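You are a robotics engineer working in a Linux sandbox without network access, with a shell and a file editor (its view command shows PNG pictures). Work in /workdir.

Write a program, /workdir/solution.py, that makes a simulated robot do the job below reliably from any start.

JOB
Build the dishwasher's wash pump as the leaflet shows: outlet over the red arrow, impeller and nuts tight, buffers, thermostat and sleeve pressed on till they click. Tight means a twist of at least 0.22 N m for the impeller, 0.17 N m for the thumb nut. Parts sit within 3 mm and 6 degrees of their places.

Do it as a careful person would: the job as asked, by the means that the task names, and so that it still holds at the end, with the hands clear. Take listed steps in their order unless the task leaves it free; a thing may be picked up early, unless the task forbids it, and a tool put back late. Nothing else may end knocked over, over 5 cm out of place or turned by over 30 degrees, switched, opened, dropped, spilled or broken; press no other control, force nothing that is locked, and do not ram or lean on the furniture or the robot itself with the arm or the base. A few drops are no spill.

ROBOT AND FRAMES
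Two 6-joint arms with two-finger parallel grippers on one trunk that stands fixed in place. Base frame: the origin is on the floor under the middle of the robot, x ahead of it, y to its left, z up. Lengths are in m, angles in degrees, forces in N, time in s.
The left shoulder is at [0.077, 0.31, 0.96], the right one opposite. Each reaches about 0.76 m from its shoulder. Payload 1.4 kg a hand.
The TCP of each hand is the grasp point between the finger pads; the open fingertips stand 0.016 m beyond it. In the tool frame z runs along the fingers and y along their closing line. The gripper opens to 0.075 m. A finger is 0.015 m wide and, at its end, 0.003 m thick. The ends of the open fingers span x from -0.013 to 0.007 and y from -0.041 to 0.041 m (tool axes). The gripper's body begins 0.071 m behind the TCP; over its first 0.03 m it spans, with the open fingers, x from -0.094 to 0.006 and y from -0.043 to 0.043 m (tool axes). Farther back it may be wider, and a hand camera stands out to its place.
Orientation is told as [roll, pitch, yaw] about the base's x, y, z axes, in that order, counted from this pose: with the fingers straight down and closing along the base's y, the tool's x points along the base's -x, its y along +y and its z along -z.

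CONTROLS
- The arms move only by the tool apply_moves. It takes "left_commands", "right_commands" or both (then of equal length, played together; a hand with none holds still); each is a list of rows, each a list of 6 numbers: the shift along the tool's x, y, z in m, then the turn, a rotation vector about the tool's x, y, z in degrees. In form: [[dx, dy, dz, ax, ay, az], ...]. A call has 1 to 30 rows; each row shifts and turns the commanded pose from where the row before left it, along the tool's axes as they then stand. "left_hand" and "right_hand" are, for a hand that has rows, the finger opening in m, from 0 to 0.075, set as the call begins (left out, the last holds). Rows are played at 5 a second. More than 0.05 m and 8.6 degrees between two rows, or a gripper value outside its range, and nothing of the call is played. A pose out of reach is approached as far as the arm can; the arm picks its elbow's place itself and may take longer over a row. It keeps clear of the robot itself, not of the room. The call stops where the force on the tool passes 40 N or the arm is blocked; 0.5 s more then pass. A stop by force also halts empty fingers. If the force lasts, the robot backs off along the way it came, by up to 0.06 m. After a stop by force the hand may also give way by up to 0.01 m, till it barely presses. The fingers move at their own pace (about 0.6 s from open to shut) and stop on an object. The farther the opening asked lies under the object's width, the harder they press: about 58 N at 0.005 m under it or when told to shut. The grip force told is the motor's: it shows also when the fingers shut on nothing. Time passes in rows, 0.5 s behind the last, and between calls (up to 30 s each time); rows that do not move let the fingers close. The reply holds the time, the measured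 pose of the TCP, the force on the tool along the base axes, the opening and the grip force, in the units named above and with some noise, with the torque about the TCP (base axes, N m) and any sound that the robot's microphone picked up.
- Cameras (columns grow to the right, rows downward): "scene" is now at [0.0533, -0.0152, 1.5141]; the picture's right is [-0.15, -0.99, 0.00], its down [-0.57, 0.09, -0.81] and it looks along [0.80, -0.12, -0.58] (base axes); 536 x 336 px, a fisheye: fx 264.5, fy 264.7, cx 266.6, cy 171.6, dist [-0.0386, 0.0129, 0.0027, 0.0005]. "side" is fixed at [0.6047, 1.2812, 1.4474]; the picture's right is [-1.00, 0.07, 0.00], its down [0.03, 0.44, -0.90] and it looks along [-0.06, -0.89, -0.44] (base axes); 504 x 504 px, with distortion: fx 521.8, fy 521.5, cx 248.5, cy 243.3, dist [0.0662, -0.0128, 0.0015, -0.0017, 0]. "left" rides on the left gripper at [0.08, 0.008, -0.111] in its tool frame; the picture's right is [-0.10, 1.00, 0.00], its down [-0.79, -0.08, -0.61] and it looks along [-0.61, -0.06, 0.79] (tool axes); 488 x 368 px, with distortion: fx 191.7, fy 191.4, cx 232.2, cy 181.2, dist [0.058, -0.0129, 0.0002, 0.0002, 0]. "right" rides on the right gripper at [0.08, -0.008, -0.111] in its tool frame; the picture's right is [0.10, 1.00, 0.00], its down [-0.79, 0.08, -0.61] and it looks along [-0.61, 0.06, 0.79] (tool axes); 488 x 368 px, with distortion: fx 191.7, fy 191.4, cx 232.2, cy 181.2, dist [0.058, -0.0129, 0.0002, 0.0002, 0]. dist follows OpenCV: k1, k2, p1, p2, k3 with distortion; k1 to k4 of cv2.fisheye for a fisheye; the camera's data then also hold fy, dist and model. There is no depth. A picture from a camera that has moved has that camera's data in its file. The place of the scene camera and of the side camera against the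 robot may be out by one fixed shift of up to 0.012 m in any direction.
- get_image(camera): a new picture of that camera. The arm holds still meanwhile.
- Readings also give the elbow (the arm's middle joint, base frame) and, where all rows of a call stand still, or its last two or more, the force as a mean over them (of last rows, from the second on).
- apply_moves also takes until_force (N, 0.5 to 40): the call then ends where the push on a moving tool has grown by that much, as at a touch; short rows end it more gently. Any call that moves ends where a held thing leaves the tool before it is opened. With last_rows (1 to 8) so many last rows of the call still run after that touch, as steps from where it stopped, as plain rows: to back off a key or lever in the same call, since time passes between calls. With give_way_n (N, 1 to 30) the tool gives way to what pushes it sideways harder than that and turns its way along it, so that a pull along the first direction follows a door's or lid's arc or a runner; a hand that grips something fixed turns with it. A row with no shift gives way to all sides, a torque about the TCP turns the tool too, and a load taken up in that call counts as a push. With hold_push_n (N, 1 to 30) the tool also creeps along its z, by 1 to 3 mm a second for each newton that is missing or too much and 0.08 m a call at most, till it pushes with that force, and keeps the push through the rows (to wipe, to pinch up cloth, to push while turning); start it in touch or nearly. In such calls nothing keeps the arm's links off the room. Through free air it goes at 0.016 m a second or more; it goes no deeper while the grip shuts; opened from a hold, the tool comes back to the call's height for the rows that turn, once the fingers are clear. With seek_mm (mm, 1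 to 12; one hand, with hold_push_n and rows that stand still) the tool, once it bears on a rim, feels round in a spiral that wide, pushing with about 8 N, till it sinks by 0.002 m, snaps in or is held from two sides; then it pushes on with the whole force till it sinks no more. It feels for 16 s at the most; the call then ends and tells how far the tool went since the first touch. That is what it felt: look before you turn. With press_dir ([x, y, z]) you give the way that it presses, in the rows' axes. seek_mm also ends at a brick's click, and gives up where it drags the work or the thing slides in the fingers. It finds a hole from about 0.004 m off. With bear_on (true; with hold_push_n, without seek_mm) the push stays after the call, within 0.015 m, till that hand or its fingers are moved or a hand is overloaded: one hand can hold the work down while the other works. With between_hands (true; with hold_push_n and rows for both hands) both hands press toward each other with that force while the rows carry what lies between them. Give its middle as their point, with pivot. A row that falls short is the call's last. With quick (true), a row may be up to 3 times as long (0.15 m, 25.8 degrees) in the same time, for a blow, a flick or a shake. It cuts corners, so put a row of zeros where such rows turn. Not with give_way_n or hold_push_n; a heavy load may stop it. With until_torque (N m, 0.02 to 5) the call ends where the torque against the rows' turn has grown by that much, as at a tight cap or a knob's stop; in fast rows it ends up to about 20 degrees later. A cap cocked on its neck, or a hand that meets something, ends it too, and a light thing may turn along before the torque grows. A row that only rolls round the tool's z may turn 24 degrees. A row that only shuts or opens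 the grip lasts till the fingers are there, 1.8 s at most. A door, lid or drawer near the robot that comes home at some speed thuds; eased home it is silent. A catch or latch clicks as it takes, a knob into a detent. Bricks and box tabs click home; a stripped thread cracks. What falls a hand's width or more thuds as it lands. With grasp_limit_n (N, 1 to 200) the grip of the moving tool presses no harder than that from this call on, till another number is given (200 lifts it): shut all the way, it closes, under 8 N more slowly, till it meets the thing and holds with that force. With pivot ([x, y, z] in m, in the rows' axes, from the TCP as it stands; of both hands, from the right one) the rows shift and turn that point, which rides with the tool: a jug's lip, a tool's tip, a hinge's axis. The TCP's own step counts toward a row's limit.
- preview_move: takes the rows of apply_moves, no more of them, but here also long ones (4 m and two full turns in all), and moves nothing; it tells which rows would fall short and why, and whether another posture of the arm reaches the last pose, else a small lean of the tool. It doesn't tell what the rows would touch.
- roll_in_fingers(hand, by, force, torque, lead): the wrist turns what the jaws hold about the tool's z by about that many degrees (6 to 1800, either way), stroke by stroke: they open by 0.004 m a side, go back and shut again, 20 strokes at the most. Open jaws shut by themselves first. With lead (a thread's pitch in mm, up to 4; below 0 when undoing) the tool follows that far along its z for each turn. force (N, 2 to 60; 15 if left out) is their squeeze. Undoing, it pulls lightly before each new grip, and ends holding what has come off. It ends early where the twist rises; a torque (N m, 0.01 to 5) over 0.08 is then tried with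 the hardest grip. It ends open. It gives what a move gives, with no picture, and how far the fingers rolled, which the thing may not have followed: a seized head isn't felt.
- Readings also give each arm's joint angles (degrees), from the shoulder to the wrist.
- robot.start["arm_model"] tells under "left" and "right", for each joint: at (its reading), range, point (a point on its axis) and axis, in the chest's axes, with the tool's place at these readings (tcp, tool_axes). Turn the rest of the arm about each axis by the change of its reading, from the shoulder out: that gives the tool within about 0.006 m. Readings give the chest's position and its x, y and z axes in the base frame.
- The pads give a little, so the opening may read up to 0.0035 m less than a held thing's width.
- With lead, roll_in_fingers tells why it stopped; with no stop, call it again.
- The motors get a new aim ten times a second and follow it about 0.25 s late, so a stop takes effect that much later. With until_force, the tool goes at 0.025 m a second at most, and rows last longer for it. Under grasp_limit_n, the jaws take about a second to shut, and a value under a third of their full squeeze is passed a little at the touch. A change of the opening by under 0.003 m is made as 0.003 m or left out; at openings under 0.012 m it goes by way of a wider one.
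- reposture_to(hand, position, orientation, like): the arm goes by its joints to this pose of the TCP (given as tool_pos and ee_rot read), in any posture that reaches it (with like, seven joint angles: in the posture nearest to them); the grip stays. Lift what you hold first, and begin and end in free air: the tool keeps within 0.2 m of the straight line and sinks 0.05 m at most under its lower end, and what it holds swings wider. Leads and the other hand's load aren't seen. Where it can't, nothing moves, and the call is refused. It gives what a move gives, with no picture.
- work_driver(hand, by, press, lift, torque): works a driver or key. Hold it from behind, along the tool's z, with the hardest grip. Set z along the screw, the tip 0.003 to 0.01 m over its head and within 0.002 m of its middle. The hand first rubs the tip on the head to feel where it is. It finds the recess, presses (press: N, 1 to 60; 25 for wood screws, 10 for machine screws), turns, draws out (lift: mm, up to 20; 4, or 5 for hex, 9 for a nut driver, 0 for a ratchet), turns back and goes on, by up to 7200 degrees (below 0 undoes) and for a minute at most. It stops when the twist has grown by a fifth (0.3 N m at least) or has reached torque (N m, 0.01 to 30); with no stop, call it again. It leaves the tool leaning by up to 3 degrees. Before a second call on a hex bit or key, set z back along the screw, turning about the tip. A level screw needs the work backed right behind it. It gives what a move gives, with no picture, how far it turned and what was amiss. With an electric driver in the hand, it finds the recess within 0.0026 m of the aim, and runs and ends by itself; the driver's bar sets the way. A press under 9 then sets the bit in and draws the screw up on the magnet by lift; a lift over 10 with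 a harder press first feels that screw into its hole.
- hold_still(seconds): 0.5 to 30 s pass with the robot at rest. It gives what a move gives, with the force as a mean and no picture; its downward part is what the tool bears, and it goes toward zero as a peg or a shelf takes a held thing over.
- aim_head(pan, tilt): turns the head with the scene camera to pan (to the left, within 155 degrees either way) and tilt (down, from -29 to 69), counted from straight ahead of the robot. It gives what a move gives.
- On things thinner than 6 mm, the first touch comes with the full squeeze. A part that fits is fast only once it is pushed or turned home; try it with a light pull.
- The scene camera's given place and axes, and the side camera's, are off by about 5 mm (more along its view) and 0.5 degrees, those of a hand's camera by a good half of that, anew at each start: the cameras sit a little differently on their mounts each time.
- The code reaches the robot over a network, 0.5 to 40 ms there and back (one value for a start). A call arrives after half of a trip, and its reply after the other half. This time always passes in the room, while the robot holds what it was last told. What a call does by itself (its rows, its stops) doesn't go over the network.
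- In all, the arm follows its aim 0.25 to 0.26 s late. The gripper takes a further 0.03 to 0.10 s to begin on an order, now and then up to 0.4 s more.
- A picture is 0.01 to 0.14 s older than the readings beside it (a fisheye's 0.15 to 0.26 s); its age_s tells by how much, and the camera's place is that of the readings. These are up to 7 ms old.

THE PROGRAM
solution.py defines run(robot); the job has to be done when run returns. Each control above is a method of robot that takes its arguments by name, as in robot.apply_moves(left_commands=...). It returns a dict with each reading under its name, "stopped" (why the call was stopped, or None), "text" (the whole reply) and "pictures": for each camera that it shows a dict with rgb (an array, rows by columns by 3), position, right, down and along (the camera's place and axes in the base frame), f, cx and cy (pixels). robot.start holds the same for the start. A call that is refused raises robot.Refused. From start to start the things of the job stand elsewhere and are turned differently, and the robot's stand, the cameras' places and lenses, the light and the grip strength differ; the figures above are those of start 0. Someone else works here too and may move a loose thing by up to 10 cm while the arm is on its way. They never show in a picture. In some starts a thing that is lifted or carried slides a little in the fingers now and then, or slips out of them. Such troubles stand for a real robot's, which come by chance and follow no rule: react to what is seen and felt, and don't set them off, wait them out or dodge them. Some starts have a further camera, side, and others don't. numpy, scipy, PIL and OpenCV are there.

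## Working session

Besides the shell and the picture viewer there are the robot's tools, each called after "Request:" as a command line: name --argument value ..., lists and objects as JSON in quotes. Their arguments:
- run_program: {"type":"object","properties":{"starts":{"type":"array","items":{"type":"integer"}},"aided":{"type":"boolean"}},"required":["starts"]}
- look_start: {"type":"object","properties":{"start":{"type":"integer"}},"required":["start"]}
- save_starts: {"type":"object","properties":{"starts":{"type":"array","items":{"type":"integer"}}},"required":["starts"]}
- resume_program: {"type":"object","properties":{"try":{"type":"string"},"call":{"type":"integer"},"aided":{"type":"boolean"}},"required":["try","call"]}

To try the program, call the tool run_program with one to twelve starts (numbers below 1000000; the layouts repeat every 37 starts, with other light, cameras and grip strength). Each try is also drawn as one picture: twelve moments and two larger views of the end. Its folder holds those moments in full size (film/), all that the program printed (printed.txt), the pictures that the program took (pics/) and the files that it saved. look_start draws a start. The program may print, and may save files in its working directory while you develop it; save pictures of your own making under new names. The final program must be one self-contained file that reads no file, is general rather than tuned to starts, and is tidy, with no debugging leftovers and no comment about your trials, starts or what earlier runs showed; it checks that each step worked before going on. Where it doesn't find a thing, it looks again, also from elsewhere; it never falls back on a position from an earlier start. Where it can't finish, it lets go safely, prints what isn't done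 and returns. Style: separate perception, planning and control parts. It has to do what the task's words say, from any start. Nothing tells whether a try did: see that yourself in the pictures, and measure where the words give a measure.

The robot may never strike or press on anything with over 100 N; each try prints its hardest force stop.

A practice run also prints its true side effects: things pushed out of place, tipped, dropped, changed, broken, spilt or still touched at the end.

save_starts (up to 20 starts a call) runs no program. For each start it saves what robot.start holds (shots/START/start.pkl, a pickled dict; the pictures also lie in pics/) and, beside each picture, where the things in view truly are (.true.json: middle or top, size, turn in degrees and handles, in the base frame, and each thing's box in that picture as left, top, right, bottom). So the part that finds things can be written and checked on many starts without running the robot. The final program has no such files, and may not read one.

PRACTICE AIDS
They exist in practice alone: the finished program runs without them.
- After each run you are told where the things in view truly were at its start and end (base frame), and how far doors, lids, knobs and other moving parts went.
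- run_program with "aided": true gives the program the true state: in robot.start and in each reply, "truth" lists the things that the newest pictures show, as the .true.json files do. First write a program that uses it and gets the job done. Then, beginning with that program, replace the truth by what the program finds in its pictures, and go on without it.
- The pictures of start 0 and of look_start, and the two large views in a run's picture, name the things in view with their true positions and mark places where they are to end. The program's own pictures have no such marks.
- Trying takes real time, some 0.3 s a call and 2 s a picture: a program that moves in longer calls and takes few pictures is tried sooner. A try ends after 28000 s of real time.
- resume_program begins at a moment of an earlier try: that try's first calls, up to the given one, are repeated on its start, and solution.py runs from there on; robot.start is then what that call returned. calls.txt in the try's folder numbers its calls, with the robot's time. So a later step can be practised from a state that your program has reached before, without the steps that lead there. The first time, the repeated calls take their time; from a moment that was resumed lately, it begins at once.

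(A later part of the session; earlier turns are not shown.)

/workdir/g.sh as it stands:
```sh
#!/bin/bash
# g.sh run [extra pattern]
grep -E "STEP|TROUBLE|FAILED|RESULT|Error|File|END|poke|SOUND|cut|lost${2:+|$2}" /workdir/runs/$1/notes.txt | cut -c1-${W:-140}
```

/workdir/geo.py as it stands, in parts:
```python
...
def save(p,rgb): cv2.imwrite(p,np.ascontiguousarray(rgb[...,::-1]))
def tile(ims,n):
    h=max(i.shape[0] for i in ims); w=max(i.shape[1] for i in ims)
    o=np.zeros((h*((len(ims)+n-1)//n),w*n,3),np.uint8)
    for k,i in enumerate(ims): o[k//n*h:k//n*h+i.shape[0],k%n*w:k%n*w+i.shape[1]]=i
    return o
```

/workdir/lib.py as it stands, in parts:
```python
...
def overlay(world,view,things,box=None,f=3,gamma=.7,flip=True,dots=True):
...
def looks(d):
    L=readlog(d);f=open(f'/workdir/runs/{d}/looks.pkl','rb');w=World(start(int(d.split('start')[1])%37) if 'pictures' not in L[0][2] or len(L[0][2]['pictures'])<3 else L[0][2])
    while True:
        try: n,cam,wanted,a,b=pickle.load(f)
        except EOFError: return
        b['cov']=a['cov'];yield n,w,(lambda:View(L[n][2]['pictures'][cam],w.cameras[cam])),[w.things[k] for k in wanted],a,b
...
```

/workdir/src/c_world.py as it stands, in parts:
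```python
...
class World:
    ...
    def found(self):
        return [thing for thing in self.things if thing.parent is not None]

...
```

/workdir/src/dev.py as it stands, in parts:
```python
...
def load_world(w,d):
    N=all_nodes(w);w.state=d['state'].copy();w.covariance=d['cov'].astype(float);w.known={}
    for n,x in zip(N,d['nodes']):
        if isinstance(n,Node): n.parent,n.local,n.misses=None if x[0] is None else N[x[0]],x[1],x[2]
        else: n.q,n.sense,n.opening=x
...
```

Request:
run_program --starts '[15,9,7,2,22]' --aided true

```text
start 15: the program ran to its end; ended at 1903 s after 1639 calls; force stops 0; side effects: wp nut1 is still touched; picture: runs/015_start15/film.png
truly, at the start (base frame, m): wash motor middle [0.57, -0.08, 0.804], turned -90.0 degrees; slinger ring middle [0.445, 0.3, 0.748], turned -90.0 degrees; seal plate middle [0.648, 0.265, 0.751], turned -90.0 degrees; seal seat middle [0.445, 0.25, 0.75], turned -90.0 degrees; spring seal middle [0.445, 0.198, 0.751], turned -90.0 degrees; housing gasket middle [0.658, 0.138, 0.754], turned -90.0 degrees; heater tube middle [0.523, 0.28, 0.758], turned -90.0 degrees; guide ring middle [0.538, 0.175, 0.754], turned -90.0 degrees; pump housing middle [0.648, -0.328, 0.781], turned -90.0 degrees; clamp ring middle [0.588, -0.455, 0.75], turned -90.0 degrees; motor capacitor middle [0.518, -0.282, 0.774], turned -90.0 degrees; impeller middle [0.458, 0.13, 0.752], turned -90.0 degrees; thumb nut middle [0.445, -0.3, 0.751], turned -90.0 degrees; thumb nut middle [0.474, -0.565, 0.747], turned -146.0 degrees; thumb nut middle [0.39, -0.379, 0.747], turned 99.0 degrees; thermostat middle [0.548, -0.334, 0.751], turned 146.0 degrees
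truly, at the end (base frame, m): wash motor middle [0.461, -0.04, 0.804], turned -99.0 degrees; slinger ring middle [0.462, -0.04, 0.797], turned -113.0 degrees; seal plate middle [0.471, -0.042, 0.809], turned -99.0 degrees; seal seat middle [0.461, -0.04, 0.813], turned -112.0 degrees; spring seal middle [0.462, -0.04, 0.826], turned -105.0 degrees; housing gasket middle [0.46, -0.04, 0.809], turned -109.0 degrees; heater tube middle [0.46, -0.04, 0.821], turned -127.0 degrees; guide ring middle [0.46, -0.04, 0.839], turned -116.0 degrees; pump housing middle [0.469, -0.049, 0.848], turned -99.0 degrees; clamp ring middle [0.588, -0.455, 0.75], turned -90.0 degrees; motor capacitor middle [0.513, 0.035, 0.779], turned -62.0 degrees; impeller middle [0.461, -0.04, 0.841], turned -98.0 degrees; thumb nut middle [0.441, 0.013, 0.866], turned 10.0 degrees; thumb nut middle [0.426, -0.084, 0.866], turned 94.0 degrees; thumb nut middle [0.517, -0.048, 0.866], turned 42.0 degrees; thermostat middle [0.549, -0.332, 0.751], turned 56.0 degrees

start 9: the program ran to its end; ended at 1900 s after 1662 calls; force stops 1, the hardest at 40 N; side effects: wp hose is still touched; picture: runs/015_start9/film.png
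truly, at the start (base frame, m): wash motor middle [0.57, 0.07, 0.804], turned -90.0 degrees; slinger ring middle [0.445, 0.45, 0.748], turned -90.0 degrees; seal plate middle [0.648, 0.415, 0.751], turned -90.0 degrees; seal seat middle [0.445, 0.4, 0.75], turned -90.0 degrees; spring seal middle [0.422, 0.338, 0.751], turned -148.0 degrees; housing gasket middle [0.658, 0.288, 0.754], turned -90.0 degrees; heater tube middle [0.523, 0.43, 0.758], turned -90.0 degrees; guide ring middle [0.538, 0.325, 0.754], turned -90.0 degrees; pump housing middle [0.648, -0.178, 0.781], turned -90.0 degrees; clamp ring middle [0.588, -0.305, 0.75], turned -90.0 degrees; motor capacitor middle [0.518, -0.132, 0.774], turned -90.0 degrees; impeller middle [0.458, 0.28, 0.752], turned -90.0 degrees; thumb nut middle [0.445, -0.15, 0.751], turned -90.0 degrees; thumb nut middle [0.445, -0.21, 0.751], turned -90.0 degrees; thumb nut middle [0.424, -0.266, 0.751], turned -7.0 degrees; thermostat middle [0.455, -0.409, 0.747], turned 136.0 degrees
truly, at the end (base frame, m): wash motor middle [0.464, 0.034, 0.804], turned -79.0 degrees; slinger ring middle [0.464, 0.034, 0.797], turned -135.0 degrees; seal plate middle [0.459, 0.025, 0.809], turned 161.0 degrees; seal seat middle [0.449, 0.051, 0.816], turned -121.0 degrees; spring seal middle [0.464, 0.034, 0.825], turned 143.0 degrees; housing gasket middle [0.462, 0.034, 0.809], turned -112.0 degrees; heater tube middle [0.463, 0.035, 0.821], turned -170.0 degrees; guide ring middle [0.464, 0.036, 0.839], turned -136.0 degrees; pump housing middle [0.474, 0.029, 0.848], turned -79.0 degrees; clamp ring middle [0.588, -0.305, 0.75], turned -90.0 degrees; motor capacitor middle [0.488, 0.122, 0.779], turned -85.0 degrees; impeller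 middle [0.464, 0.034, 0.841], turned -172.0 degrees; thumb nut middle [0.519, 0.045, 0.866], turned -86.0 degrees; thumb nut middle [0.445, -0.018, 0.866], turned 22.0 degrees; thumb nut middle [0.427, 0.077, 0.866], turned 84.0 degrees; thermostat middle [0.43, 0.029, 0.874], turned -138.0 degrees

start 7: the program ran to its end; ended at 1480 s after 1224 calls; force stops 1, the hardest at 40 N; side effects: none; picture: runs/015_start7/film.png
truly, at the start (base frame, m): wash motor middle [0.52, 0.12, 0.804], turned -90.0 degrees; slinger ring middle [0.359, 0.585, 0.745], turned -102.0 degrees; seal plate middle [0.598, 0.465, 0.751], turned -90.0 degrees; seal seat middle [0.395, 0.45, 0.75], turned -90.0 degrees; spring seal middle [0.395, 0.398, 0.751], turned -90.0 degrees; housing gasket middle [0.608, 0.338, 0.754], turned -90.0 degrees; heater tube middle [0.473, 0.48, 0.758], turned -90.0 degrees; guide ring middle [0.488, 0.375, 0.754], turned -90.0 degrees; pump housing middle [0.598, -0.128, 0.781], turned -90.0 degrees; clamp ring middle [0.538, -0.255, 0.75], turned -90.0 degrees; motor capacitor middle [0.468, -0.082, 0.774], turned -90.0 degrees; impeller middle [0.408, 0.33, 0.752], turned -90.0 degrees; thumb nut middle [0.395, -0.1, 0.751], turned -90.0 degrees; thumb nut middle [0.383, -0.158, 0.751], turned -18.0 degrees; thumb nut middle [0.336, -0.147, 0.747], turned -2.0 degrees; thermostat middle [0.458, -0.345, 0.747], turned -27.0 degrees
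truly, at the end (base frame, m): wash motor middle [0.419, 0.077, 0.804], turned -84.0 degrees; slinger ring middle [0.419, 0.077, 0.797], turned 160.0 degrees; seal plate middle [0.415, 0.068, 0.809], turned 156.0 degrees; seal seat middle [0.419, 0.077, 0.813], turned -137.0 degrees; spring seal middle [0.418, 0.077, 0.826], turned -154.0 degrees; housing gasket middle [0.418, 0.077, 0.809], turned -169.0 degrees; heater tube middle [0.419, 0.077, 0.821], turned -108.0 degrees; guide ring middle [0.418, 0.077, 0.839], turned -120.0 degrees; pump housing middle [0.429, 0.071, 0.848], turned -85.0 degrees; clamp ring middle [0.419, 0.078, 0.869], turned -73.0 degrees; motor capacitor middle [0.451, 0.163, 0.779], turned -69.0 degrees; impeller middle [0.419, 0.077, 0.841], turned -168.0 degrees; thumb nut middle [0.386, 0.123, 0.866], turned -54.0 degrees; thumb nut middle [0.396, 0.026, 0.866], turned 20.0 degrees; thumb nut middle [0.474, 0.083, 0.866], turned 66.0 degrees; thermostat middle [0.385, 0.075, 0.874], turned 163.0 degrees

start 2: the program ran to its end; ended at 1315 s after 1137 calls; force stops 0; side effects: none; picture: runs/015_start2/film.png
truly, at the start (base frame, m): wash motor middle [0.47, -0.03, 0.804], turned -90.0 degrees; slinger ring middle [0.345, 0.35, 0.748], turned -90.0 degrees; seal plate middle [0.548, 0.315, 0.751], turned -90.0 degrees; seal seat middle [0.345, 0.3, 0.75], turned -90.0 degrees; spring seal middle [0.369, 0.24, 0.751], turned -51.0 degrees; housing gasket middle [0.558, 0.188, 0.754], turned -90.0 degrees; heater tube middle [0.423, 0.33, 0.758], turned -90.0 degrees; guide ring middle [0.438, 0.225, 0.754], turned -90.0 degrees; pump housing middle [0.548, -0.278, 0.781], turned -90.0 degrees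; clamp ring middle [0.488, -0.405, 0.75], turned -90.0 degrees; motor capacitor middle [0.418, -0.232, 0.774], turned -90.0 degrees; impeller middle [0.358, 0.18, 0.752], turned -90.0 degrees; thumb nut middle [0.345, -0.25, 0.751], turned -90.0 degrees; thumb nut middle [0.345, -0.31, 0.751], turned -90.0 degrees; thumb nut middle [0.458, -0.3, 0.751], turned 61.0 degrees; thermostat middle [0.429, -0.521, 0.747], turned -103.0 degrees
truly, at the end (base frame, m): wash motor middle [0.401, -0.002, 0.804], turned -91.0 degrees; slinger ring middle [0.4, -0.002, 0.797], turned -158.0 degrees; seal plate middle [0.41, -0.003, 0.809], turned -91.0 degrees; seal seat middle [0.4, -0.002, 0.813], turned -139.0 degrees; spring seal middle [0.401, -0.002, 0.826], turned -82.0 degrees; housing gasket middle [0.4, -0.003, 0.809], turned -133.0 degrees; heater tube middle [0.4, -0.003, 0.821], turned -78.0 degrees; guide ring middle [0.4, -0.002, 0.839], turned -122.0 degrees; pump housing middle [0.41, -0.01, 0.848], turned -92.0 degrees; clamp ring middle [0.4, -0.002, 0.869], turned -46.0 degrees; motor capacitor middle [0.443, 0.08, 0.779], turned -63.0 degrees; impeller middle [0.401, -0.002, 0.841], turned -113.0 degrees; thumb nut middle [0.457, -0.003, 0.866], turned 24.0 degrees; thumb nut middle [0.374, 0.047, 0.866], turned -12.0 degrees; thumb nut middle [0.372, -0.05, 0.866], turned -178.0 degrees; thermostat middle [0.367, -0.001, 0.874], turned -157.0 degrees

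start 22: the program ran to its end; ended at 1901 s after 1348 calls; force stops 0; side effects: none; picture: runs/015_start22/film.png
truly, at the start (base frame, m): wash motor middle [0.523, 0.108, 0.804], turned -91.0 degrees; slinger ring middle [0.355, 0.584, 0.745], turned 17.0 degrees; seal plate middle [0.598, 0.465, 0.751], turned -90.0 degrees; seal seat middle [0.395, 0.45, 0.75], turned -90.0 degrees; spring seal middle [0.373, 0.398, 0.751], turned -99.0 degrees; housing gasket middle [0.608, 0.338, 0.754], turned -90.0 degrees; heater tube middle [0.473, 0.48, 0.758], turned -90.0 degrees; guide ring middle [0.488, 0.375, 0.754], turned -90.0 degrees; pump housing middle [0.598, -0.128, 0.781], turned -90.0 degrees; clamp ring middle [0.538, -0.255, 0.75], turned -90.0 degrees; motor capacitor middle [0.468, -0.082, 0.774], turned -90.0 degrees; impeller middle [0.408, 0.33, 0.752], turned -90.0 degrees; thumb nut middle [0.395, -0.1, 0.751], turned -90.0 degrees; thumb nut middle [0.395, -0.16, 0.751], turned -90.0 degrees; thumb nut middle [0.355, -0.152, 0.753], turned -91.0 degrees; thermostat middle [0.52, -0.149, 0.751], turned -179.0 degrees
truly, at the end (base frame, m): wash motor middle [0.41, 0.085, 0.804], turned -82.0 degrees; slinger ring middle [0.411, 0.085, 0.797], turned -59.0 degrees; seal plate middle [0.407, 0.076, 0.809], turned 158.0 degrees; seal seat middle [0.41, 0.085, 0.813], turned -134.0 degrees; spring seal middle [0.41, 0.085, 0.826], turned -147.0 degrees; housing gasket middle [0.411, 0.085, 0.809], turned -179.0 degrees; heater tube middle [0.41, 0.085, 0.821], turned -86.0 degrees; guide ring middle [0.409, 0.085, 0.839], turned -142.0 degrees; pump housing middle [0.415, 0.082, 0.851], turned -74.0 degrees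; clamp ring middle [0.562, 0.19, 0.779], turned -53.0 degrees; motor capacitor middle [0.439, 0.172, 0.779], turned -81.0 degrees; impeller middle [0.41, 0.085, 0.841], turned -143.0 degrees; thumb nut middle [0.496, 0.08, 0.769], turned 106.0 degrees; thumb nut middle [0.493, 0.224, 0.753], turned -149.0 degrees; thumb nut middle [0.547, -0.033, 0.762], turned -23.0 degrees; thermostat middle [0.569, 0.229, 0.784], turned 17.0 degrees
```

```bash
cd /workdir; for s in 2 7; do echo == $s; W=170 ./g.sh 015_start$s | grep -v "SOUND heard snap" | sed -E 's/ +/ /g' | grep -v STEP; tail -1 runs/015_start$s/notes.txt; done
```

```text
== 2
 46 65.9 cut None [('left hand out of reach, approached as far as the arm can', "row 18 (row 18: the arm would meet the robot's body; short by 0.019 m and 0.0 degrees)
 48 67.4 TROUBLE a move fell short
 108 129.2 RESULT buffer merit 0.34 [-0.68 -0.03 1. ] [-0.75 0.72 0. ] z 9.30 TRUE none
 157 181.6 RESULT buffer merit 0.41 [-0.37 -0.65 0.45] [ 0.21 -0.05 -0. ] z 8.75 TRUE none
 191 216.5 RESULT capacitor merit 0.51 [ 1.35 -0.54 0.32] [2.03 1.11 0. ] z 8.62 TRUE [40.6 82.7] z 9..69 yaw 28.0 tilt 0 myaw -91.0
 246 267.5 RESULT slinger merit 0.67 [-0.65 -0.02 -0.36] [ 1.88 1.3 -0. ] z 51.64 TRUE [-1. -0.] z 52..61 yaw -67.0 tilt 0 myaw -91.0
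 286 304.9 RESULT seal plate merit 0.63 [-0.32 -0.57 0.53] [-0.19 -0.04 -0.04] z 62.53 TRUE [ 9. -0.8] z 62..76 yaw 0.0 tilt 0 myaw -91.0
 329 341.3 RESULT seal seat merit 0.50 [-0.53 -0.84 1.32] [0.77 0.38 0. ] z 67.82 TRUE [-1. -0.] z 67..79 yaw -47.0 tilt 0 myaw -91.0
 382 389.8 RESULT spring seal merit 0.75 [-0.05 -0.2 0.93] [-0.25 -1.62 -0.01] z 79.43 TRUE [0. 0.] z 79..93 yaw 9.0 tilt 0 myaw -91.0
 445 480.1 RESULT impeller merit 0.58 [-0.06 0.13 1.22] [-0.18 -0.12 -0. ] z 93.72 TRUE [0. 0.] z 93..110 yaw -23.0 tilt 0 myaw -91.0
 453 491.0 TROUBLE the gasket sits badly in the fingers
 505 540.2 RESULT gasket merit 0.66 [-0.51 -1.01 4.8 ] [-3.42 -0.05 0.07] z 72.04 TRUE [-1. -1.] z 67..79 yaw -42.0 tilt 4 myaw -91.0
 505 540.2 poke gasket left lean 16.50
 531 565.3 RESULT gasket merit 0.52 [-0.56 -1.43 1.98] [-3.25 2.73 0.03] z 69.24 TRUE [-1. -1.] z 66..74 yaw -41.0 tilt 1 myaw -91.0
 531 565.3 poke gasket left lean 15.08
 560 591.9 RESULT gasket merit 0.57 [-1.37 -1.9 0.92] [-0.89 1.72 -0. ] z 68.19 TRUE [-1. -1.] z 67..73 yaw -41.0 tilt 1 myaw -91.0
 607 633.2 RESULT heater tube merit 0.50 [-0.46 -0.04 0.12] [-0.16 0.83 0. ] z 67.39 TRUE [-1. -1.] z 67..95 yaw 13.0 tilt 0 myaw -91.0
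 644 666.5 RESULT guide ring merit 0.53 [ 0.28 -0.41 -0.37] [ 1.18 -0.09 0.02] z 89.49 TRUE [-1. -1.] z 89..109 yaw -32.0 tilt 0 myaw -91.0
 684 707.2 RESULT housing merit 0.48 [ 0.12 -0.62 2.26] [ 1.18 -1.12 -0.05] z 72.77 TRUE [ 9.2 -8.8] z 70..148 yaw 0.0 tilt 1 myaw -91.0
 778 854.3 RESULT nut merit 0.67 [-0.15 -0.75 1.14] [-2.91 2.04 -0.04] z 119.14 TRUE [56. -0.] z 118..132 yaw 76.0 tilt 0 myaw -91.0
 871 1000.0 RESULT nut merit 0.41 [-0.13 0.16 1.5 ] [-2.62 -1.56 0.01] z 119.50 TRUE [-27.9 48.5] z 119..133 yaw 74.0 tilt 0 myaw -91.0
 959 1139.3 RESULT nut merit 0.53 [-0.79 -0.02 0.6 ] [ 2.49 -4.27 0.09] z 118.60 TRUE [-28.2 -48.5] z 119..133 yaw -87.0 tilt 0 myaw -91.0
1000 1178.0 RESULT thermostat merit 0.54 [-0.71 0.18 -3.04] [ 0.42 0.31 -0.01] z 122.09 TRUE [-34. 0.4] z 121..148 yaw -67.0 tilt 0 myaw -91.0
1022 1205.1 RESULT thermostat merit 0.68 [-1.02 1.12 -1.35] [-2.93 3.19 -0.04] z 123.77 TRUE [-34. 0.4] z 120..147 yaw -66.0 tilt 0 myaw -91.0
1064 1243.8 RESULT sleeve merit 0.52 [-0.46 0.4 1.02] [-0.57 0.71 -0. ] z 120.58 TRUE none
1064 1243.8 poke sleeve right lean 15.46
1093 1269.1 RESULT sleeve merit 0.50 [-0.41 0.28 -0.54] [-0.76 0.48 0. ] z 119.03 TRUE none
1136 1309.8 RESULT clamp ring merit 0.58 [-0.14 -0.05 1.26] [-0.84 1.11 0. ] z 123.72 TRUE [-1. -0.] z 123..135 yaw 45.0 tilt 0 myaw -91.0
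1137 1315.0 END 4505.94 134.94
1137 1315.0 END 4505.94 134.94
== 7
 60 80.3 lost seal seat 0.01
 60 80.3 lost spring seal 0.02
 60 80.3 lost impeller 0.04
 60 80.3 lost nut 0.04
 114 122.6 RESULT buffer merit 0.52 [-0.55 -0.24 0.67] [-0.82 0.06 -0. ] z 8.97 TRUE none
 127 140.5 cut stopped in row 1 (left hand): the held thing left the tool; the commanded pose is now the measured one []
 130 143.3 TROUBLE the fingers did not close on the buffer
 138 161.4 lost buffer 0.05
 167 206.0 TROUBLE the buffer is not to be found
 198 250.1 TROUBLE the buffer is not to be found
 198 250.1 FAILED 1 the buffer is not to be found
 243 301.1 RESULT capacitor merit 0.39 [ 0.51 -0.09 0.56] [0.41 1.82 0.01] z 8.86 TRUE [40.8 82.2] z 9..69 yaw 15.0 tilt 0 myaw -84.0
 254 313.0 cut stopped in row 1 (left hand): the force on the tool passed its limit at 40 N (the readings are from after the stop); the commanded pose is now the measure
 255 313.7 TROUBLE stopped in row 1 (left hand): the force on the tool passed its limit at 40 N (the readings are from after the stop); the commanded pose is now the mea
 308 368.0 RESULT slinger merit 0.74 [ 0.67 -0.33 0.01] [-0.84 1.94 0.02] z 52.01 TRUE [0. 0.] z 52..61 yaw 245.0 tilt 0 myaw -84.0
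 356 414.6 RESULT seal plate merit 0.67 [0.28 0.34 0.35] [ 0.23 -0.33 -0.25] z 62.35 TRUE [-4.8 -7.5] z 62..76 yaw 240.0 tilt 0 myaw -84.0
 360 421.2 lost seal seat 0.23
 366 426.3 lost seal seat 0.25
 408 460.7 RESULT seal seat merit 0.63 [ 0.16 -0.73 0.7 ] [1.42 0.19 0.01] z 67.20 TRUE [0. 0.] z 67..79 yaw -53.0 tilt 0 myaw -84.0
 453 500.1 RESULT spring seal merit 0.63 [-0.64 0.57 0.85] [-2.42 -2.27 -0.01] z 79.35 TRUE [-1. 0.1] z 79..93 yaw -69.0 tilt 1 myaw -84.0
 516 592.8 RESULT impeller merit 0.55 [-0.11 0.33 0.64] [ 0.1 -0.44 0. ] z 93.14 TRUE [0. 0.] z 93..110 yaw -84.0 tilt 0 myaw -84.0
 554 626.1 RESULT gasket merit 0.61 [-0.33 -0.09 4.75] [ 0.83 1.96 -0.03] z 71.70 TRUE [0. 0.] z 68..77 yaw -84.0 tilt 2 myaw -84.0
 554 626.1 poke gasket right lean 14.23
 579 653.4 RESULT gasket merit 0.57 [-1.34 -0.69 2.57] [-3.44 -0.16 0.05] z 69.52 TRUE [-1. 0.1] z 66..74 yaw -84.0 tilt 2 myaw -84.0
 579 653.4 poke gasket left lean 16.34
 605 685.0 RESULT gasket merit 0.58 [-1.26 -0.23 2.11] [ 2.01 1.33 -0.02] z 69.07 TRUE [-1. 0.1] z 67..73 yaw -84.0 tilt 1 myaw -84.0
 655 727.8 RESULT heater tube merit 0.57 [-0.52 1.02 0.14] [-0.67 -0.54 0.01] z 67.11 TRUE [0.1 1. ] z 67..95 yaw -24.0 tilt 0 myaw -84.0
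 703 768.5 RESULT guide ring merit 0.54 [ 0.1 -0.67 -1.19] [ 0.31 -1.62 -0.04] z 88.33 TRUE [ 1. -0.1] z 89..109 yaw -35.0 tilt 0 myaw -84.0
 748 812.6 RESULT housing merit 0.50 [-0.32 0.02 1.43] [-0.04 -0.71 -0.13] z 71.93 TRUE [ 9.2 -8. ] z 70..146 yaw 0.0 tilt 1 myaw -84.0
 842 969.0 RESULT nut merit 0.72 [-0.39 -0.55 -0.08] [-0.77 0.61 0. ] z 117.92 TRUE [55.3 0.2] z 118..132 yaw 145.0 tilt 0 myaw -84.0
 932 1115.1 RESULT nut merit 0.75 [ 0.3 -0.58 0.42] [0.56 1.38 0.01] z 118.42 TRUE [-28. 49.2] z 119..133 yaw 30.0 tilt 0 myaw -84.0
1026 1265.8 RESULT nut merit 0.49 [-0.46 0.25 0.68] [ 0.31 0.64 -0. ] z 118.68 TRUE [-28.2 -48.3] z 119..133 yaw 104.0 tilt 0 myaw -84.0
1075 1313.4 RESULT thermostat merit 0.54 [-0.09 -0.07 -1.39] [ 1.13 -0.07 -0.01] z 122.59 TRUE [-34. 1.6] z 121..148 yaw 247.0 tilt 0 myaw -84.0
1097 1348.3 RESULT thermostat merit 0.57 [-0.44 0.5 -1.54] [ 0.78 1.64 -0.01] z 122.43 TRUE [-34. 1.6] z 120..147 yaw 247.0 tilt 0 myaw -84.0
1144 1393.8 RESULT sleeve merit 0.54 [-0.14 0.25 1.87] [ 0.39 -0.22 -0.01] z 120.41 TRUE none
1144 1393.8 poke sleeve left lean 15.68
1174 1427.6 RESULT sleeve merit 0.70 [ 0.72 -0.24 -0.03] [0.33 1. 0. ] z 118.50 TRUE none
1223 1474.0 RESULT clamp ring merit 0.64 [0.52 0.91 0.59] [-1.25 -0.14 -0.01] z 123.17 TRUE [0.1 1. ] z 123..135 yaw 11.0 tilt 0 myaw -84.0
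1224 1480.2 END 4308.14 148.09
1224 1480.2 END 4308.14 148.09
```

View /workdir/runs/015_start2/film.png

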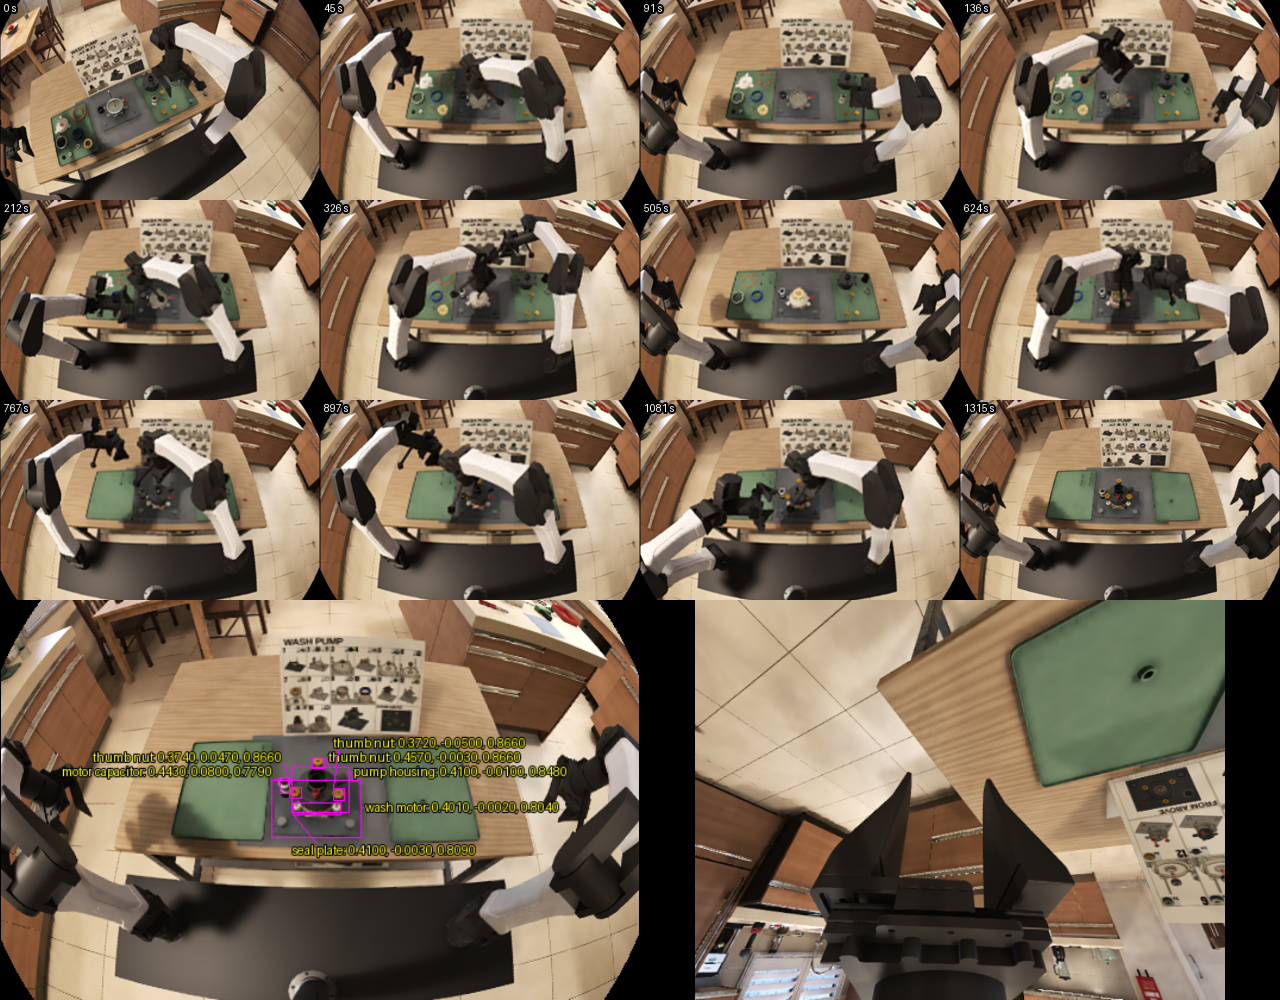

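```bash
cd /workdir; for s in 15 9; do echo == $s; W=150 ./g.sh 015_start$s | grep -v "SOUND heard snap" | sed -E 's/ +/ /g; s/\[[^]]*\] \[[^]]*\] z/z/' | grep -v STEP | cut -c1-120 | head -70; tail -1 runs/015_start$s/notes.txt; done; ls -l --time-style=full-iso runs/015_*/notes.txt
```

```text
== 15
 85 100.5 RESULT buffer merit 0.56 z 9.98 TRUE none
 126 146.6 lost nut 0.27
 130 148.3 RESULT buffer merit 0.39 z 9.26 TRUE none
 168 189.7 RESULT capacitor merit 0.58 z 9.60 TRUE [39.6 82.2] z 9..69 yaw 37.0 tilt 0 myaw -99.0
 214 243.3 RESULT slinger merit 0.63 z 52.94 TRUE [1. 0.2] z 52..61 yaw -14.0 tilt 0 myaw -99.0
 266 288.4 RESULT seal plate merit 0.69 z 62.44 TRUE [10.2 -0.4] z 62..76 yaw 0.0 tilt 0 myaw -99.0
 307 323.1 RESULT seal seat merit 0.53 z 66.46 TRUE [0. 0.] z 67..79 yaw -13.0 tilt 0 myaw -99.0
 360 372.2 RESULT spring seal merit 0.63 z 78.53 TRUE [1. 0.2] z 79..93 yaw -5.0 tilt 0 myaw -99.0
 437 474.3 RESULT impeller merit 0.66 z 92.67 TRUE [0. 0.] z 93..110 yaw 0.0 tilt 0 myaw -99.0
 476 512.1 RESULT gasket merit 0.68 z 71.73 TRUE [0. 0.] z 67..77 yaw -11.0 tilt 4 myaw -99.0
 476 512.1 poke gasket left lean 22.93
 503 541.0 RESULT gasket merit 0.56 z 69.48 TRUE [0. 0.] z 67..73 yaw -11.0 tilt 1 myaw -99.0
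 503 541.0 poke gasket right lean 14.75
 527 569.6 RESULT gasket merit 0.57 z 67.41 TRUE [0. 0.] z 67..72 yaw -11.0 tilt 1 myaw -99.0
 570 609.5 RESULT heater tube merit 0.60 z 67.19 TRUE [-1. -0.2] z 67..95 yaw -28.0 tilt 0 myaw -99.0
 613 646.8 RESULT guide ring merit 0.58 z 89.07 TRUE [-1. -0.2] z 89..109 yaw -17.0 tilt 0 myaw -99.0
 623 660.0 TROUBLE the fingers came down on something
 674 709.4 RESULT housing merit 0.58 z 71.75 TRUE [ 9.3 -7.6] z 71..146 yaw 1.0 tilt 1 myaw -99.0
 765 850.9 cut stopped in row 9 (right hand): the held thing left the tool; the commanded pose is now the measured one [
 766 851.6 TROUBLE stopped in row 9 (right hand): the held thing left the tool; the commanded pose is now the measured o
 898 985.4 TROUBLE the nut does not go on
1040 1130.5 TROUBLE the nut does not go on
1183 1278.4 TROUBLE the nut does not go on
1325 1426.6 TROUBLE the nut does not go on
1353 1459.7 SOUND heard thud
1353 1459.7 cut stopped in row 6 (right hand): the held thing left the tool; the commanded pose is now the measured one 
1355 1461.2 TROUBLE stopped in row 6 (right hand): the held thing left the tool; the commanded pose is now the measured 
1374 1482.3 TROUBLE the fingers did not close on the nut
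1387 1499.9 TROUBLE the fingers did not close on the nut
1403 1521.4 cut stopped in row 3 (right hand): the held thing left the tool; the commanded pose is now the measured one 
1404 1522.1 TROUBLE stopped in row 3 (right hand): the held thing left the tool; the commanded pose is now the measured 
1404 1522.1 FAILED 12 stopped in row 3 (right hand): the held thing left the tool; the commanded pose is now the measure
1499 1670.0 RESULT nut merit 0.57 z 118.61 TRUE [-27.9 48.2] z 119..133 yaw 104.0 tilt 0 myaw -99.0
1561 1735.3 TROUBLE the fingers did not close on the nut
1562 1736.7 cut None [('right hand out of reach, approached as far as the arm can', 'row 4 (row 4: joint 4 at its end (1
1563 1737.4 TROUBLE a move fell short
 File "solution.py", line 2657, in run
 File "solution.py", line 2564, in carry_out
 File "solution.py", line 2553, in attempt
 File "solution.py", line 2508, in drive_home
 File "solution.py", line 2273, in screw
 File "solution.py", line 2237, in turn
 File "solution.py", line 1697, in play
 File "solution.py", line 2595, in call
 if s.clock>1900: raise RuntimeError('time is up')
RuntimeError: time is up
1639 1902.7 END 7393.24 153.08
1639 1902.7 END 7393.24 153.08
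== 9
 55 71.3 lost nut 0.25
 82 92.8 RESULT buffer merit 0.62 z 8.85 TRUE none
 129 143.3 lost nut 0.24
 132 145.2 RESULT buffer merit 0.46 z 9.32 TRUE none
 179 198.6 RESULT capacitor merit 0.51 z 7.53 TRUE [40.2 80.8] z 9..69 yaw -6.0 tilt 0 myaw -79.0
 237 253.6 RESULT slinger merit 0.56 z 52.35 TRUE [-0.2 -1. ] z 52..61 yaw -56.0 tilt 0 myaw -79.0
 282 297.4 RESULT seal plate merit 0.68 z 62.66 TRUE [-4.9 -9.2] z 62..76 yaw 240.0 tilt 0 myaw -79.0
 369 396.3 TROUBLE the seal seat is not to be found
 399 434.0 TROUBLE the seal seat is not to be found
 399 434.0 FAILED 5 the seal seat is not to be found
 453 485.2 RESULT spring seal merit 0.66 z 71.73 TRUE [-1. 0.2] z 71..86 yaw 253.0 tilt 2 myaw -79.0
 498 523.5 RESULT spring seal merit 0.61 z 70.98 TRUE [-1. 0.2] z 71..86 yaw 246.0 tilt 1 myaw -79.0
 509 533.3 TROUBLE the fingers came down on something
 563 586.7 RESULT spring seal merit 0.62 z 71.02 TRUE [-1. 0.2] z 70..86 yaw 249.0 tilt 3 myaw -79.0
 612 629.1 RESULT spring seal merit 0.67 z 67.21 TRUE [0. 0.] z 67..81 yaw -98.0 tilt 1 myaw -79.0
 623 640.2 cut stopped in row 1 (left hand): the force on the tool passed its limit at 40 N (the readings are from after
 624 640.9 TROUBLE stopped in row 1 (left hand): the force on the tool passed its limit at 40 N (the readings are from a
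 625 643.3 cut stopped in row 4 (left hand): the held thing left the tool; the commanded pose is now the measured one []
 626 644.0 TROUBLE stopped in row 4 (left hand): the held thing left the tool; the commanded pose is now the measured on
 646 671.0 TROUBLE the fingers did not close on the spring seal
 664 694.7 TROUBLE the fingers did not close on the spring seal
 664 694.7 FAILED 6 the fingers did not close on the spring seal
 826 889.1 RESULT impeller merit 0.59 z 92.24 TRUE [0. 0.] z 93..110 yaw -93.0 tilt 0 myaw -79.0
 863 922.6 RESULT gasket merit 0.67 z 71.21 TRUE [-1.2 -0.8] z 65..81 yaw -34.0 tilt 5 myaw -79.0
 863 922.6 poke gasket right lean 19.01
 889 952.3 RESULT gasket merit 0.63 z 71.63 TRUE [-1.2 -0.8] z 66..80 yaw -34.0 tilt 5 myaw -79.0
 889 952.3 poke gasket left lean 16.40
 915 984.2 RESULT gasket merit 0.63 z 69.38 TRUE [-1.2 -0.8] z 67..72 yaw -34.0 tilt 1 myaw -79.0
1058 1130.5 TROUBLE the heater tube does not go on
1129 1196.4 RESULT heater tube merit 0.61 z 67.07 TRUE [ 0.8 -1.2] z 67..95 yaw -90.0 tilt 0 myaw -79.0
1178 1236.5 RESULT guide ring merit 0.70 z 89.61 TRUE [ 1.8 -1.4] z 89..109 yaw -60.0 tilt 0 myaw -79.0
1190 1254.3 cut stopped in row 3 (right hand): the held thing left the tool; the commanded pose is now the measured one 
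1191 1255.0 TROUBLE stopped in row 3 (right hand): the held thing left the tool; the commanded pose is now the measured 
1242 1305.4 RESULT housing merit 0.53 z 71.90 TRUE [ 9.5 -9. ] z 71..146 yaw 0.0 tilt 1 myaw -79.0
1346 1483.6 RESULT nut merit 0.62 z 117.85 TRUE [55.9 -0.7] z 118..132 yaw -11.0 tilt 0 myaw -79.0
1350 1489.2 lost nut 0.26
1458 1645.9 RESULT nut merit 0.60 z 119.28 TRUE [-28.1 49.3] z 119..133 yaw 156.0 tilt 0 myaw -79.0
1538 1770.4 RESULT nut merit 0.63 z 118.31 TRUE [-28.6 -47.4] z 119..133 yaw 101.0 tilt 0 myaw -79.0
1576 1807.3 RESULT thermostat merit 0.57 z 122.46 TRUE [-34.5 0.6] z 121..148 yaw -57.0 tilt 0 myaw -79.0
1597 1833.2 RESULT thermostat merit 0.52 z 122.69 TRUE [-34.3 1.6] z 120..147 yaw -59.0 tilt 0 myaw -79.0
1642 1875.9 RESULT sleeve merit 0.66 z 120.76 TRUE none
1642 1875.9 poke sleeve left lean 15.80
 File "solution.py", line 2657, in run
 File "solution.py", line 2564, in carry_out
 File "solution.py", line 2547, in attempt
 side = self.poke(thing, self.spots_on(thing), POKES[step.part].opening, most)
 File "solution.py", line 2228, in poke
 File "solution.py", line 2201, in press
 File "solution.py", line 1881, in push
 File "solution.py", line 1697, in play
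 File "solution.py", line 2595, in call
 if s.clock>1900: raise RuntimeError('time is up')
RuntimeError: time is up
1662 1900.2 END 5708.01 167.70
1662 1900.2 END 5708.01 167.70
-rw-r--r-- 1 agent agent 163885 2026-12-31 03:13:43.794704824 +0000 runs/015_start15/notes.txt
-rw-r--r-- 1 agent agent 111444 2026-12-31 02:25:37.181092903 +0000 runs/015_start2/notes.txt
-rw-r--r-- 1 agent agent 114023 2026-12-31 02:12:22.934570292 +0000 runs/015_start22/notes.txt
-rw-r--r-- 1 agent agent 118198 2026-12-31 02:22:19.286592088 +0000 runs/015_start7/notes.txt
-rw-r--r-- 1 agent agent 165335 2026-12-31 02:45:39.162643252 +0000 runs/015_start9/notes.txt
```

```bash
cd /workdir; for s in 22; do echo == $s; W=150 ./g.sh 015_start$s | grep -v "SOUND heard snap" | sed -E 's/ +/ /g; s/\[[^]]*\] \[[^]]*\] z/z/' | grep -v STEP | cut -c1-120 | head -70; tail -1 runs/015_start$s/notes.txt; done
```

```text
== 22
 38 53.9 cut stopped in row 2 (left hand): the held thing left the tool; the commanded pose is now the measured one []
 39 54.6 TROUBLE stopped in row 2 (left hand): the held thing left the tool; the commanded pose is now the measured one
 89 115.7 lost seal seat 0.01
 89 115.7 lost spring seal 0.02
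 89 115.7 lost impeller 0.04
 89 115.7 lost nut 0.04
 89 115.7 lost nut 0.05
 120 141.7 lost capacitor 0.21
 120 141.7 RESULT buffer merit 0.64 z 8.92 TRUE none
 135 169.3 cut None [('right hand out of reach, approached as far as the arm can', 'row 17 (row 17: the arm would meet t
 136 170.0 TROUBLE a move fell short
 178 224.0 lost nut 0.12
 190 235.5 cut None [('left hand out of reach, approached as far as the arm can', "row 2 (row 2: the arm would meet the 
 191 236.3 TROUBLE a move fell short
 198 246.7 poke buffer left lean 29.03
 202 252.2 lost thermostat 0.13
 222 272.3 cut None [('left hand out of reach, approached as far as the arm can', "row 2 (row 2: the arm would meet the 
 223 273.1 TROUBLE a move fell short
 232 286.0 TROUBLE the buffer cannot be taken hold of again
 237 292.9 poke buffer left lean 22.20
 250 306.4 TROUBLE the fingers came down on something
 264 324.1 TROUBLE the fingers came down on something
 269 330.9 poke buffer left lean 22.25
 289 350.9 cut None [('left hand out of reach, approached as far as the arm can', "row 2 (row 2: the arm would meet the 
 290 351.6 TROUBLE a move fell short
 311 377.4 cut None [('left hand out of reach, approached as far as the arm can', "row 2 (row 2: the arm would meet the 
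 312 378.2 TROUBLE a move fell short
 319 386.7 poke buffer left lean 28.16
 337 405.1 cut None [('left hand out of reach, approached as far as the arm can', "row 2 (row 2: the arm would meet the 
 338 405.9 TROUBLE a move fell short
 338 405.9 FAILED 1 a move fell short
 385 463.0 RESULT capacitor merit 0.43 z 7.90 TRUE [40.7 81.1] z 9..69 yaw 1.0 tilt 0 myaw -82.0
 428 506.6 RESULT slinger merit 0.49 z 51.61 TRUE [ 1. -0.1] z 52..61 yaw 24.0 tilt 0 myaw -82.0
 470 547.7 RESULT seal plate merit 0.63 z 62.95 TRUE [-4.4 -9.5] z 62..76 yaw 240.0 tilt 0 myaw -82.0
 512 585.8 RESULT seal seat merit 0.50 z 65.88 TRUE [0. 0.] z 67..79 yaw -51.0 tilt 0 myaw -82.0
 561 630.3 RESULT spring seal merit 0.67 z 78.67 TRUE [0. 0.] z 79..93 yaw -65.0 tilt 0 myaw -82.0
 627 720.5 RESULT impeller merit 0.70 z 92.96 TRUE [0. 0.] z 93..110 yaw -61.0 tilt 0 myaw -82.0
 666 762.4 RESULT gasket merit 0.66 z 72.42 TRUE [ 1. -0.1] z 66..80 yaw -97.0 tilt 5 myaw -82.0
 666 762.4 poke gasket left lean 16.66
 690 790.1 RESULT gasket merit 0.65 z 71.84 TRUE [ 1. -0.1] z 66..80 yaw -97.0 tilt 5 myaw -82.0
 690 790.1 poke gasket left lean 16.44
 714 814.2 RESULT gasket merit 0.57 z 72.29 TRUE [ 1. -0.1] z 66..76 yaw -97.0 tilt 3 myaw -82.0
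 714 814.2 poke gasket left lean 14.25
 739 840.4 RESULT gasket merit 0.55 z 72.11 TRUE [ 1. -0.1] z 66..76 yaw -97.0 tilt 3 myaw -82.0
 739 840.4 poke gasket left lean 15.70
 769 870.0 RESULT gasket merit 0.51 z 70.54 TRUE [ 1. -0.1] z 66..74 yaw -97.0 tilt 2 myaw -82.0
 769 870.0 poke gasket right lean 20.67
 800 905.6 RESULT gasket merit 0.66 z 69.65 TRUE [ 1. -0.1] z 67..73 yaw -97.0 tilt 1 myaw -82.0
 800 905.6 poke gasket left lean 16.20
 828 939.5 RESULT gasket merit 0.63 z 68.93 TRUE [ 1. -0.1] z 67..71 yaw -97.0 tilt 0 myaw -82.0
 828 939.5 poke gasket right lean 20.81
 856 972.8 RESULT gasket merit 0.68 z 68.61 TRUE [ 1. -0.1] z 67..71 yaw -97.0 tilt 0 myaw -82.0
 905 1017.6 RESULT heater tube merit 0.66 z 67.13 TRUE [0. 0.] z 67..95 yaw -4.0 tilt 0 myaw -82.0
 953 1059.3 RESULT guide ring merit 0.50 z 89.05 TRUE [0. 0.] z 89..109 yaw -65.0 tilt 0 myaw -82.0
1001 1105.8 RESULT housing merit 0.38 z 71.26 TRUE [10.9 -8.6] z 71..145 yaw 0.0 tilt 0 myaw -82.0
1013 1128.3 cut stopped in row 13 (left hand): the held thing left the tool; the commanded pose is now the measured one 
1014 1129.1 TROUBLE stopped in row 13 (left hand): the held thing left the tool; the commanded pose is now the measured 
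1021 1144.8 lost nut 0.07
1022 1144.8 lost clamp ring 0.06
1022 1144.8 lost nut 0.05
1026 1154.3 lost thermostat 0.02
1031 1167.8 lost nut 0.20
1040 1189.3 lost nut 0.14
1041 1189.3 lost sleeve 0.04
1048 1209.6 lost nut 0.13
1056 1229.8 lost nut 0.18
1069 1242.7 cut stopped in row 5 (left hand): the held thing left the tool; the commanded pose is now the measured one [
1070 1243.4 TROUBLE stopped in row 5 (left hand): the held thing left the tool; the commanded pose is now the measured o
1080 1265.2 lost clamp ring 0.11
1092 1279.1 cut stopped in row 15 (left hand): the held thing left the tool; the commanded pose is now the measured one 
1348 1900.5 END 3681.22 549.56
```

View /workdir/runs/015_start22/film.png

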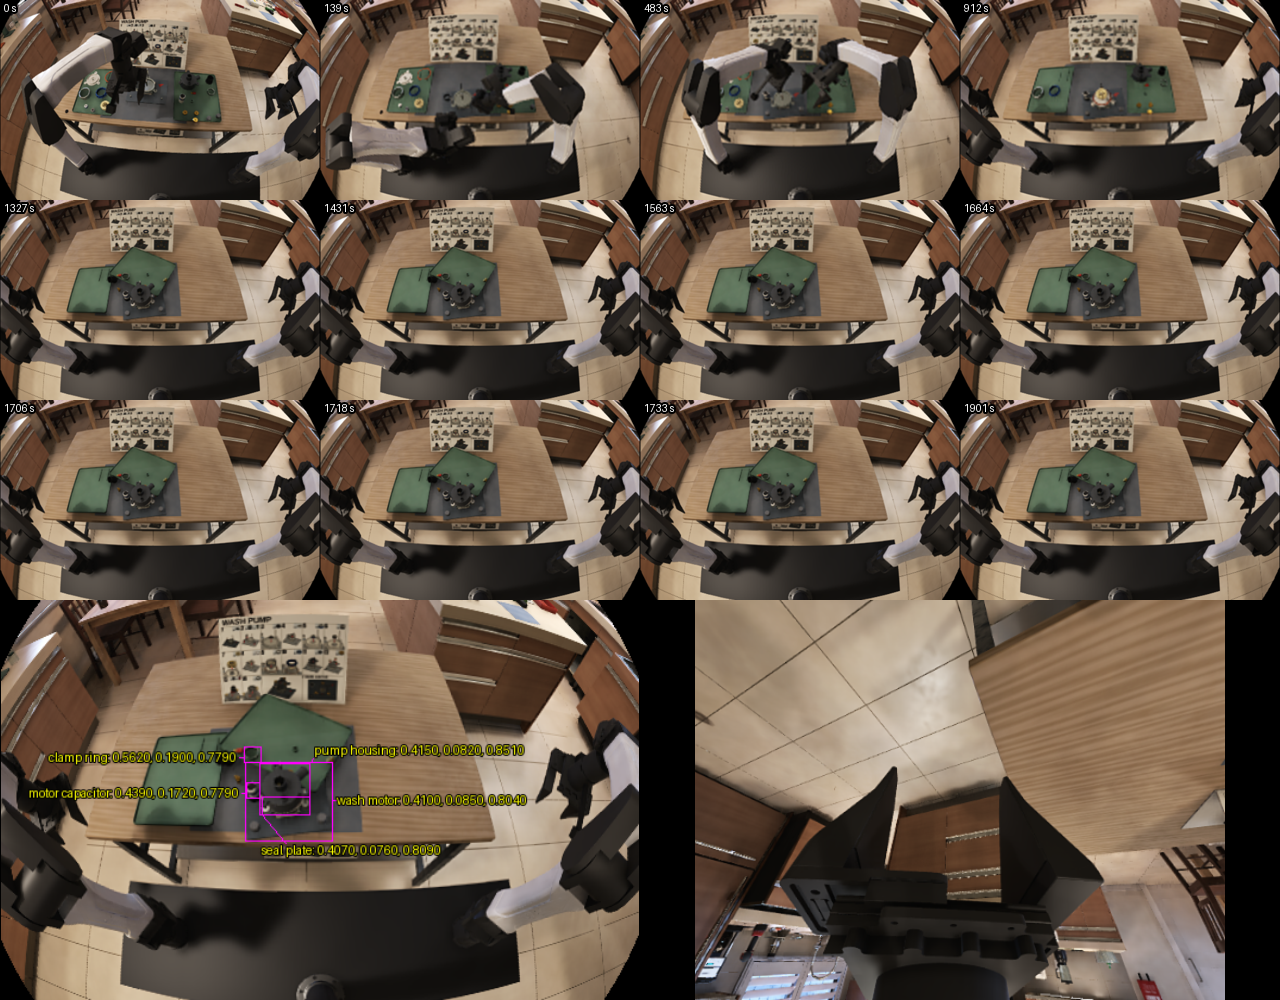

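```bash
cd /workdir; awk '($1>=20 && $1<=48) || ($1>=1001 && $1<=1030)' runs/015_start22/notes.txt | grep -v creep | cut -c1-170 | sed -E 's/ +/ /g' | head -70; grep -h " cut " runs/015_*/notes.txt | grep reach | cut -c1-330 | sed -E 's/out of reach, approached as far as the arm can//' | head -12
```

```text
 22 32.0 at grip motor [ 0.68 -0.21 0.54] [ 0.08 -0.34 -2.61]
 23 33.3 gripped motor 7.80 50.80
 38 53.9 cut stopped in row 2 (left hand): the held thing left the tool; the commanded pose is now the measured one []
 39 54.6 TROUBLE stopped in row 2 (left hand): the held thing left the tool; the commanded pose is now the measured one
 42 57.1 look left {motor:0.15}
 43 57.1 look right {motor:-1.00}
 47 63.8 motor 0.63
1001 1105.8 turns housing [ 0.06 -0.39 -0.11] [ 0.96 -0.61 -0.35]
1001 1105.8 look right {housing:0.35}
1001 1105.8 RESULT housing merit 0.38 [ 0.39 -0.46 0.76] [ 0.14 -0.19 -0.01] z 71.26 TRUE [10.9 -8.6] z 71..145 yaw 0.0 tilt 0 myaw -82.0
1001 1105.8 STEP 12 nut 2265.02 122.31
1001 1105.8 plan nut left 14.23 motor lean 29.00
1004 1116.8 refit nut 0.35 0.45 [-0.71 -0.43 -0.01 -0.05 0.04 7.24]
1004 1116.8 look left {nut:0.45}
1006 1118.3 look left {nut:0.31}
1009 1121.0 at grip nut [ 0.56 -1.17 0.67] [-0.19 -0.9 -4.36]
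1010 1122.2 gripped nut 23.50 58.00
1012 1123.4 look left {nut:0.36}
1012 1123.4 in hand [-2.46 0.05 -0.85] [2.09 0.54 5.39]
1013 1128.3 cut stopped in row 13 (left hand): the held thing left the tool; the commanded pose is now the measured one []
1014 1129.1 TROUBLE stopped in row 13 (left hand): the held thing left the tool; the commanded pose is now the measured one
1019 1136.7 plan nut left 15.44 motor lean 22.00
1021 1144.8 lost nut 0.07
1021 1144.8 look left {nut:0.07}
1022 1144.8 lost clamp ring 0.06
1022 1144.8 lost nut 0.05
1022 1144.8 look left {}
1025 1154.3 look left {}
1026 1154.3 lost thermostat 0.02
1026 1154.3 look right {}
1026 1154.3 survey missing ['thermostat', 'nut', 'nut']
1026 1154.3 plan nut left 15.52 motor lean 15.00
1029 1166.2 refit nut 0.16 0.42 [ 3.08 -10.17 0.05 0.08 0.1 -11.46]
1029 1166.2 look left {nut:0.42}
1562 1736.7 cut None [('right hand ', 'row 4 (row 4: joint 4 at its end (1 is at the shoulder); short by 0.007 m and 0.0 degrees)')]
  46   65.9 cut None [('left hand ', "row 18 (row 18: the arm would meet the robot's body; short by 0.019 m and 0.0 degrees)")]
 135  169.3 cut None [('right hand ', 'row 17 (row 17: the arm would meet the other arm; short by 0.016 m and 2.0 degrees)')]
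 190  235.5 cut None [('left hand ', "row 2 (row 2: the arm would meet the robot's body; short by 0.004 m and 1.0 degrees)")]
 222  272.3 cut None [('left hand ', "row 2 (row 2: the arm would meet the robot's body; short by 0.004 m and 0.0 degrees)")]
 289  350.9 cut None [('left hand ', "row 2 (row 2: the arm would meet the robot's body; short by 0.005 m and 1.0 degrees)")]
 311  377.4 cut None [('left hand ', "row 2 (row 2: the arm would meet the robot's body; short by 0.008 m and 1.0 degrees)")]
 337  405.1 cut None [('left hand ', "row 2 (row 2: the arm would meet the robot's body; short by 0.005 m and 1.0 degrees)")]
```

```bash
cd /workdir; export OMP_NUM_THREADS=1 OPENBLAS_NUM_THREADS=1; cat >> lib.py <<'E'
def fulls(items,f=1.05,n=3,name='v/a.png',dots=True):
    ims=[]
    for d,ns in items:
        for k,w,v,wanted,a,b in looks(d):
            if k in ns:
                load_world(w,b);v=v();ims.append(overlay(w,v,w.found(),None,f,dots=dots));cv2.putText(ims[-1],f'{d[9:]}:{k}{v.camera.name[0]}',(3,14),0,.5,(255,255,0))
            if k>=max(ns): break
    save(name,tile(ims,n))
E
cat > t1.py <<'E'
from lib import *
fulls([('015_start22',[1004,1006,1012,89,1021]),('015_start7',[60])])
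E
python t1.py
```

```text
(no output)
```

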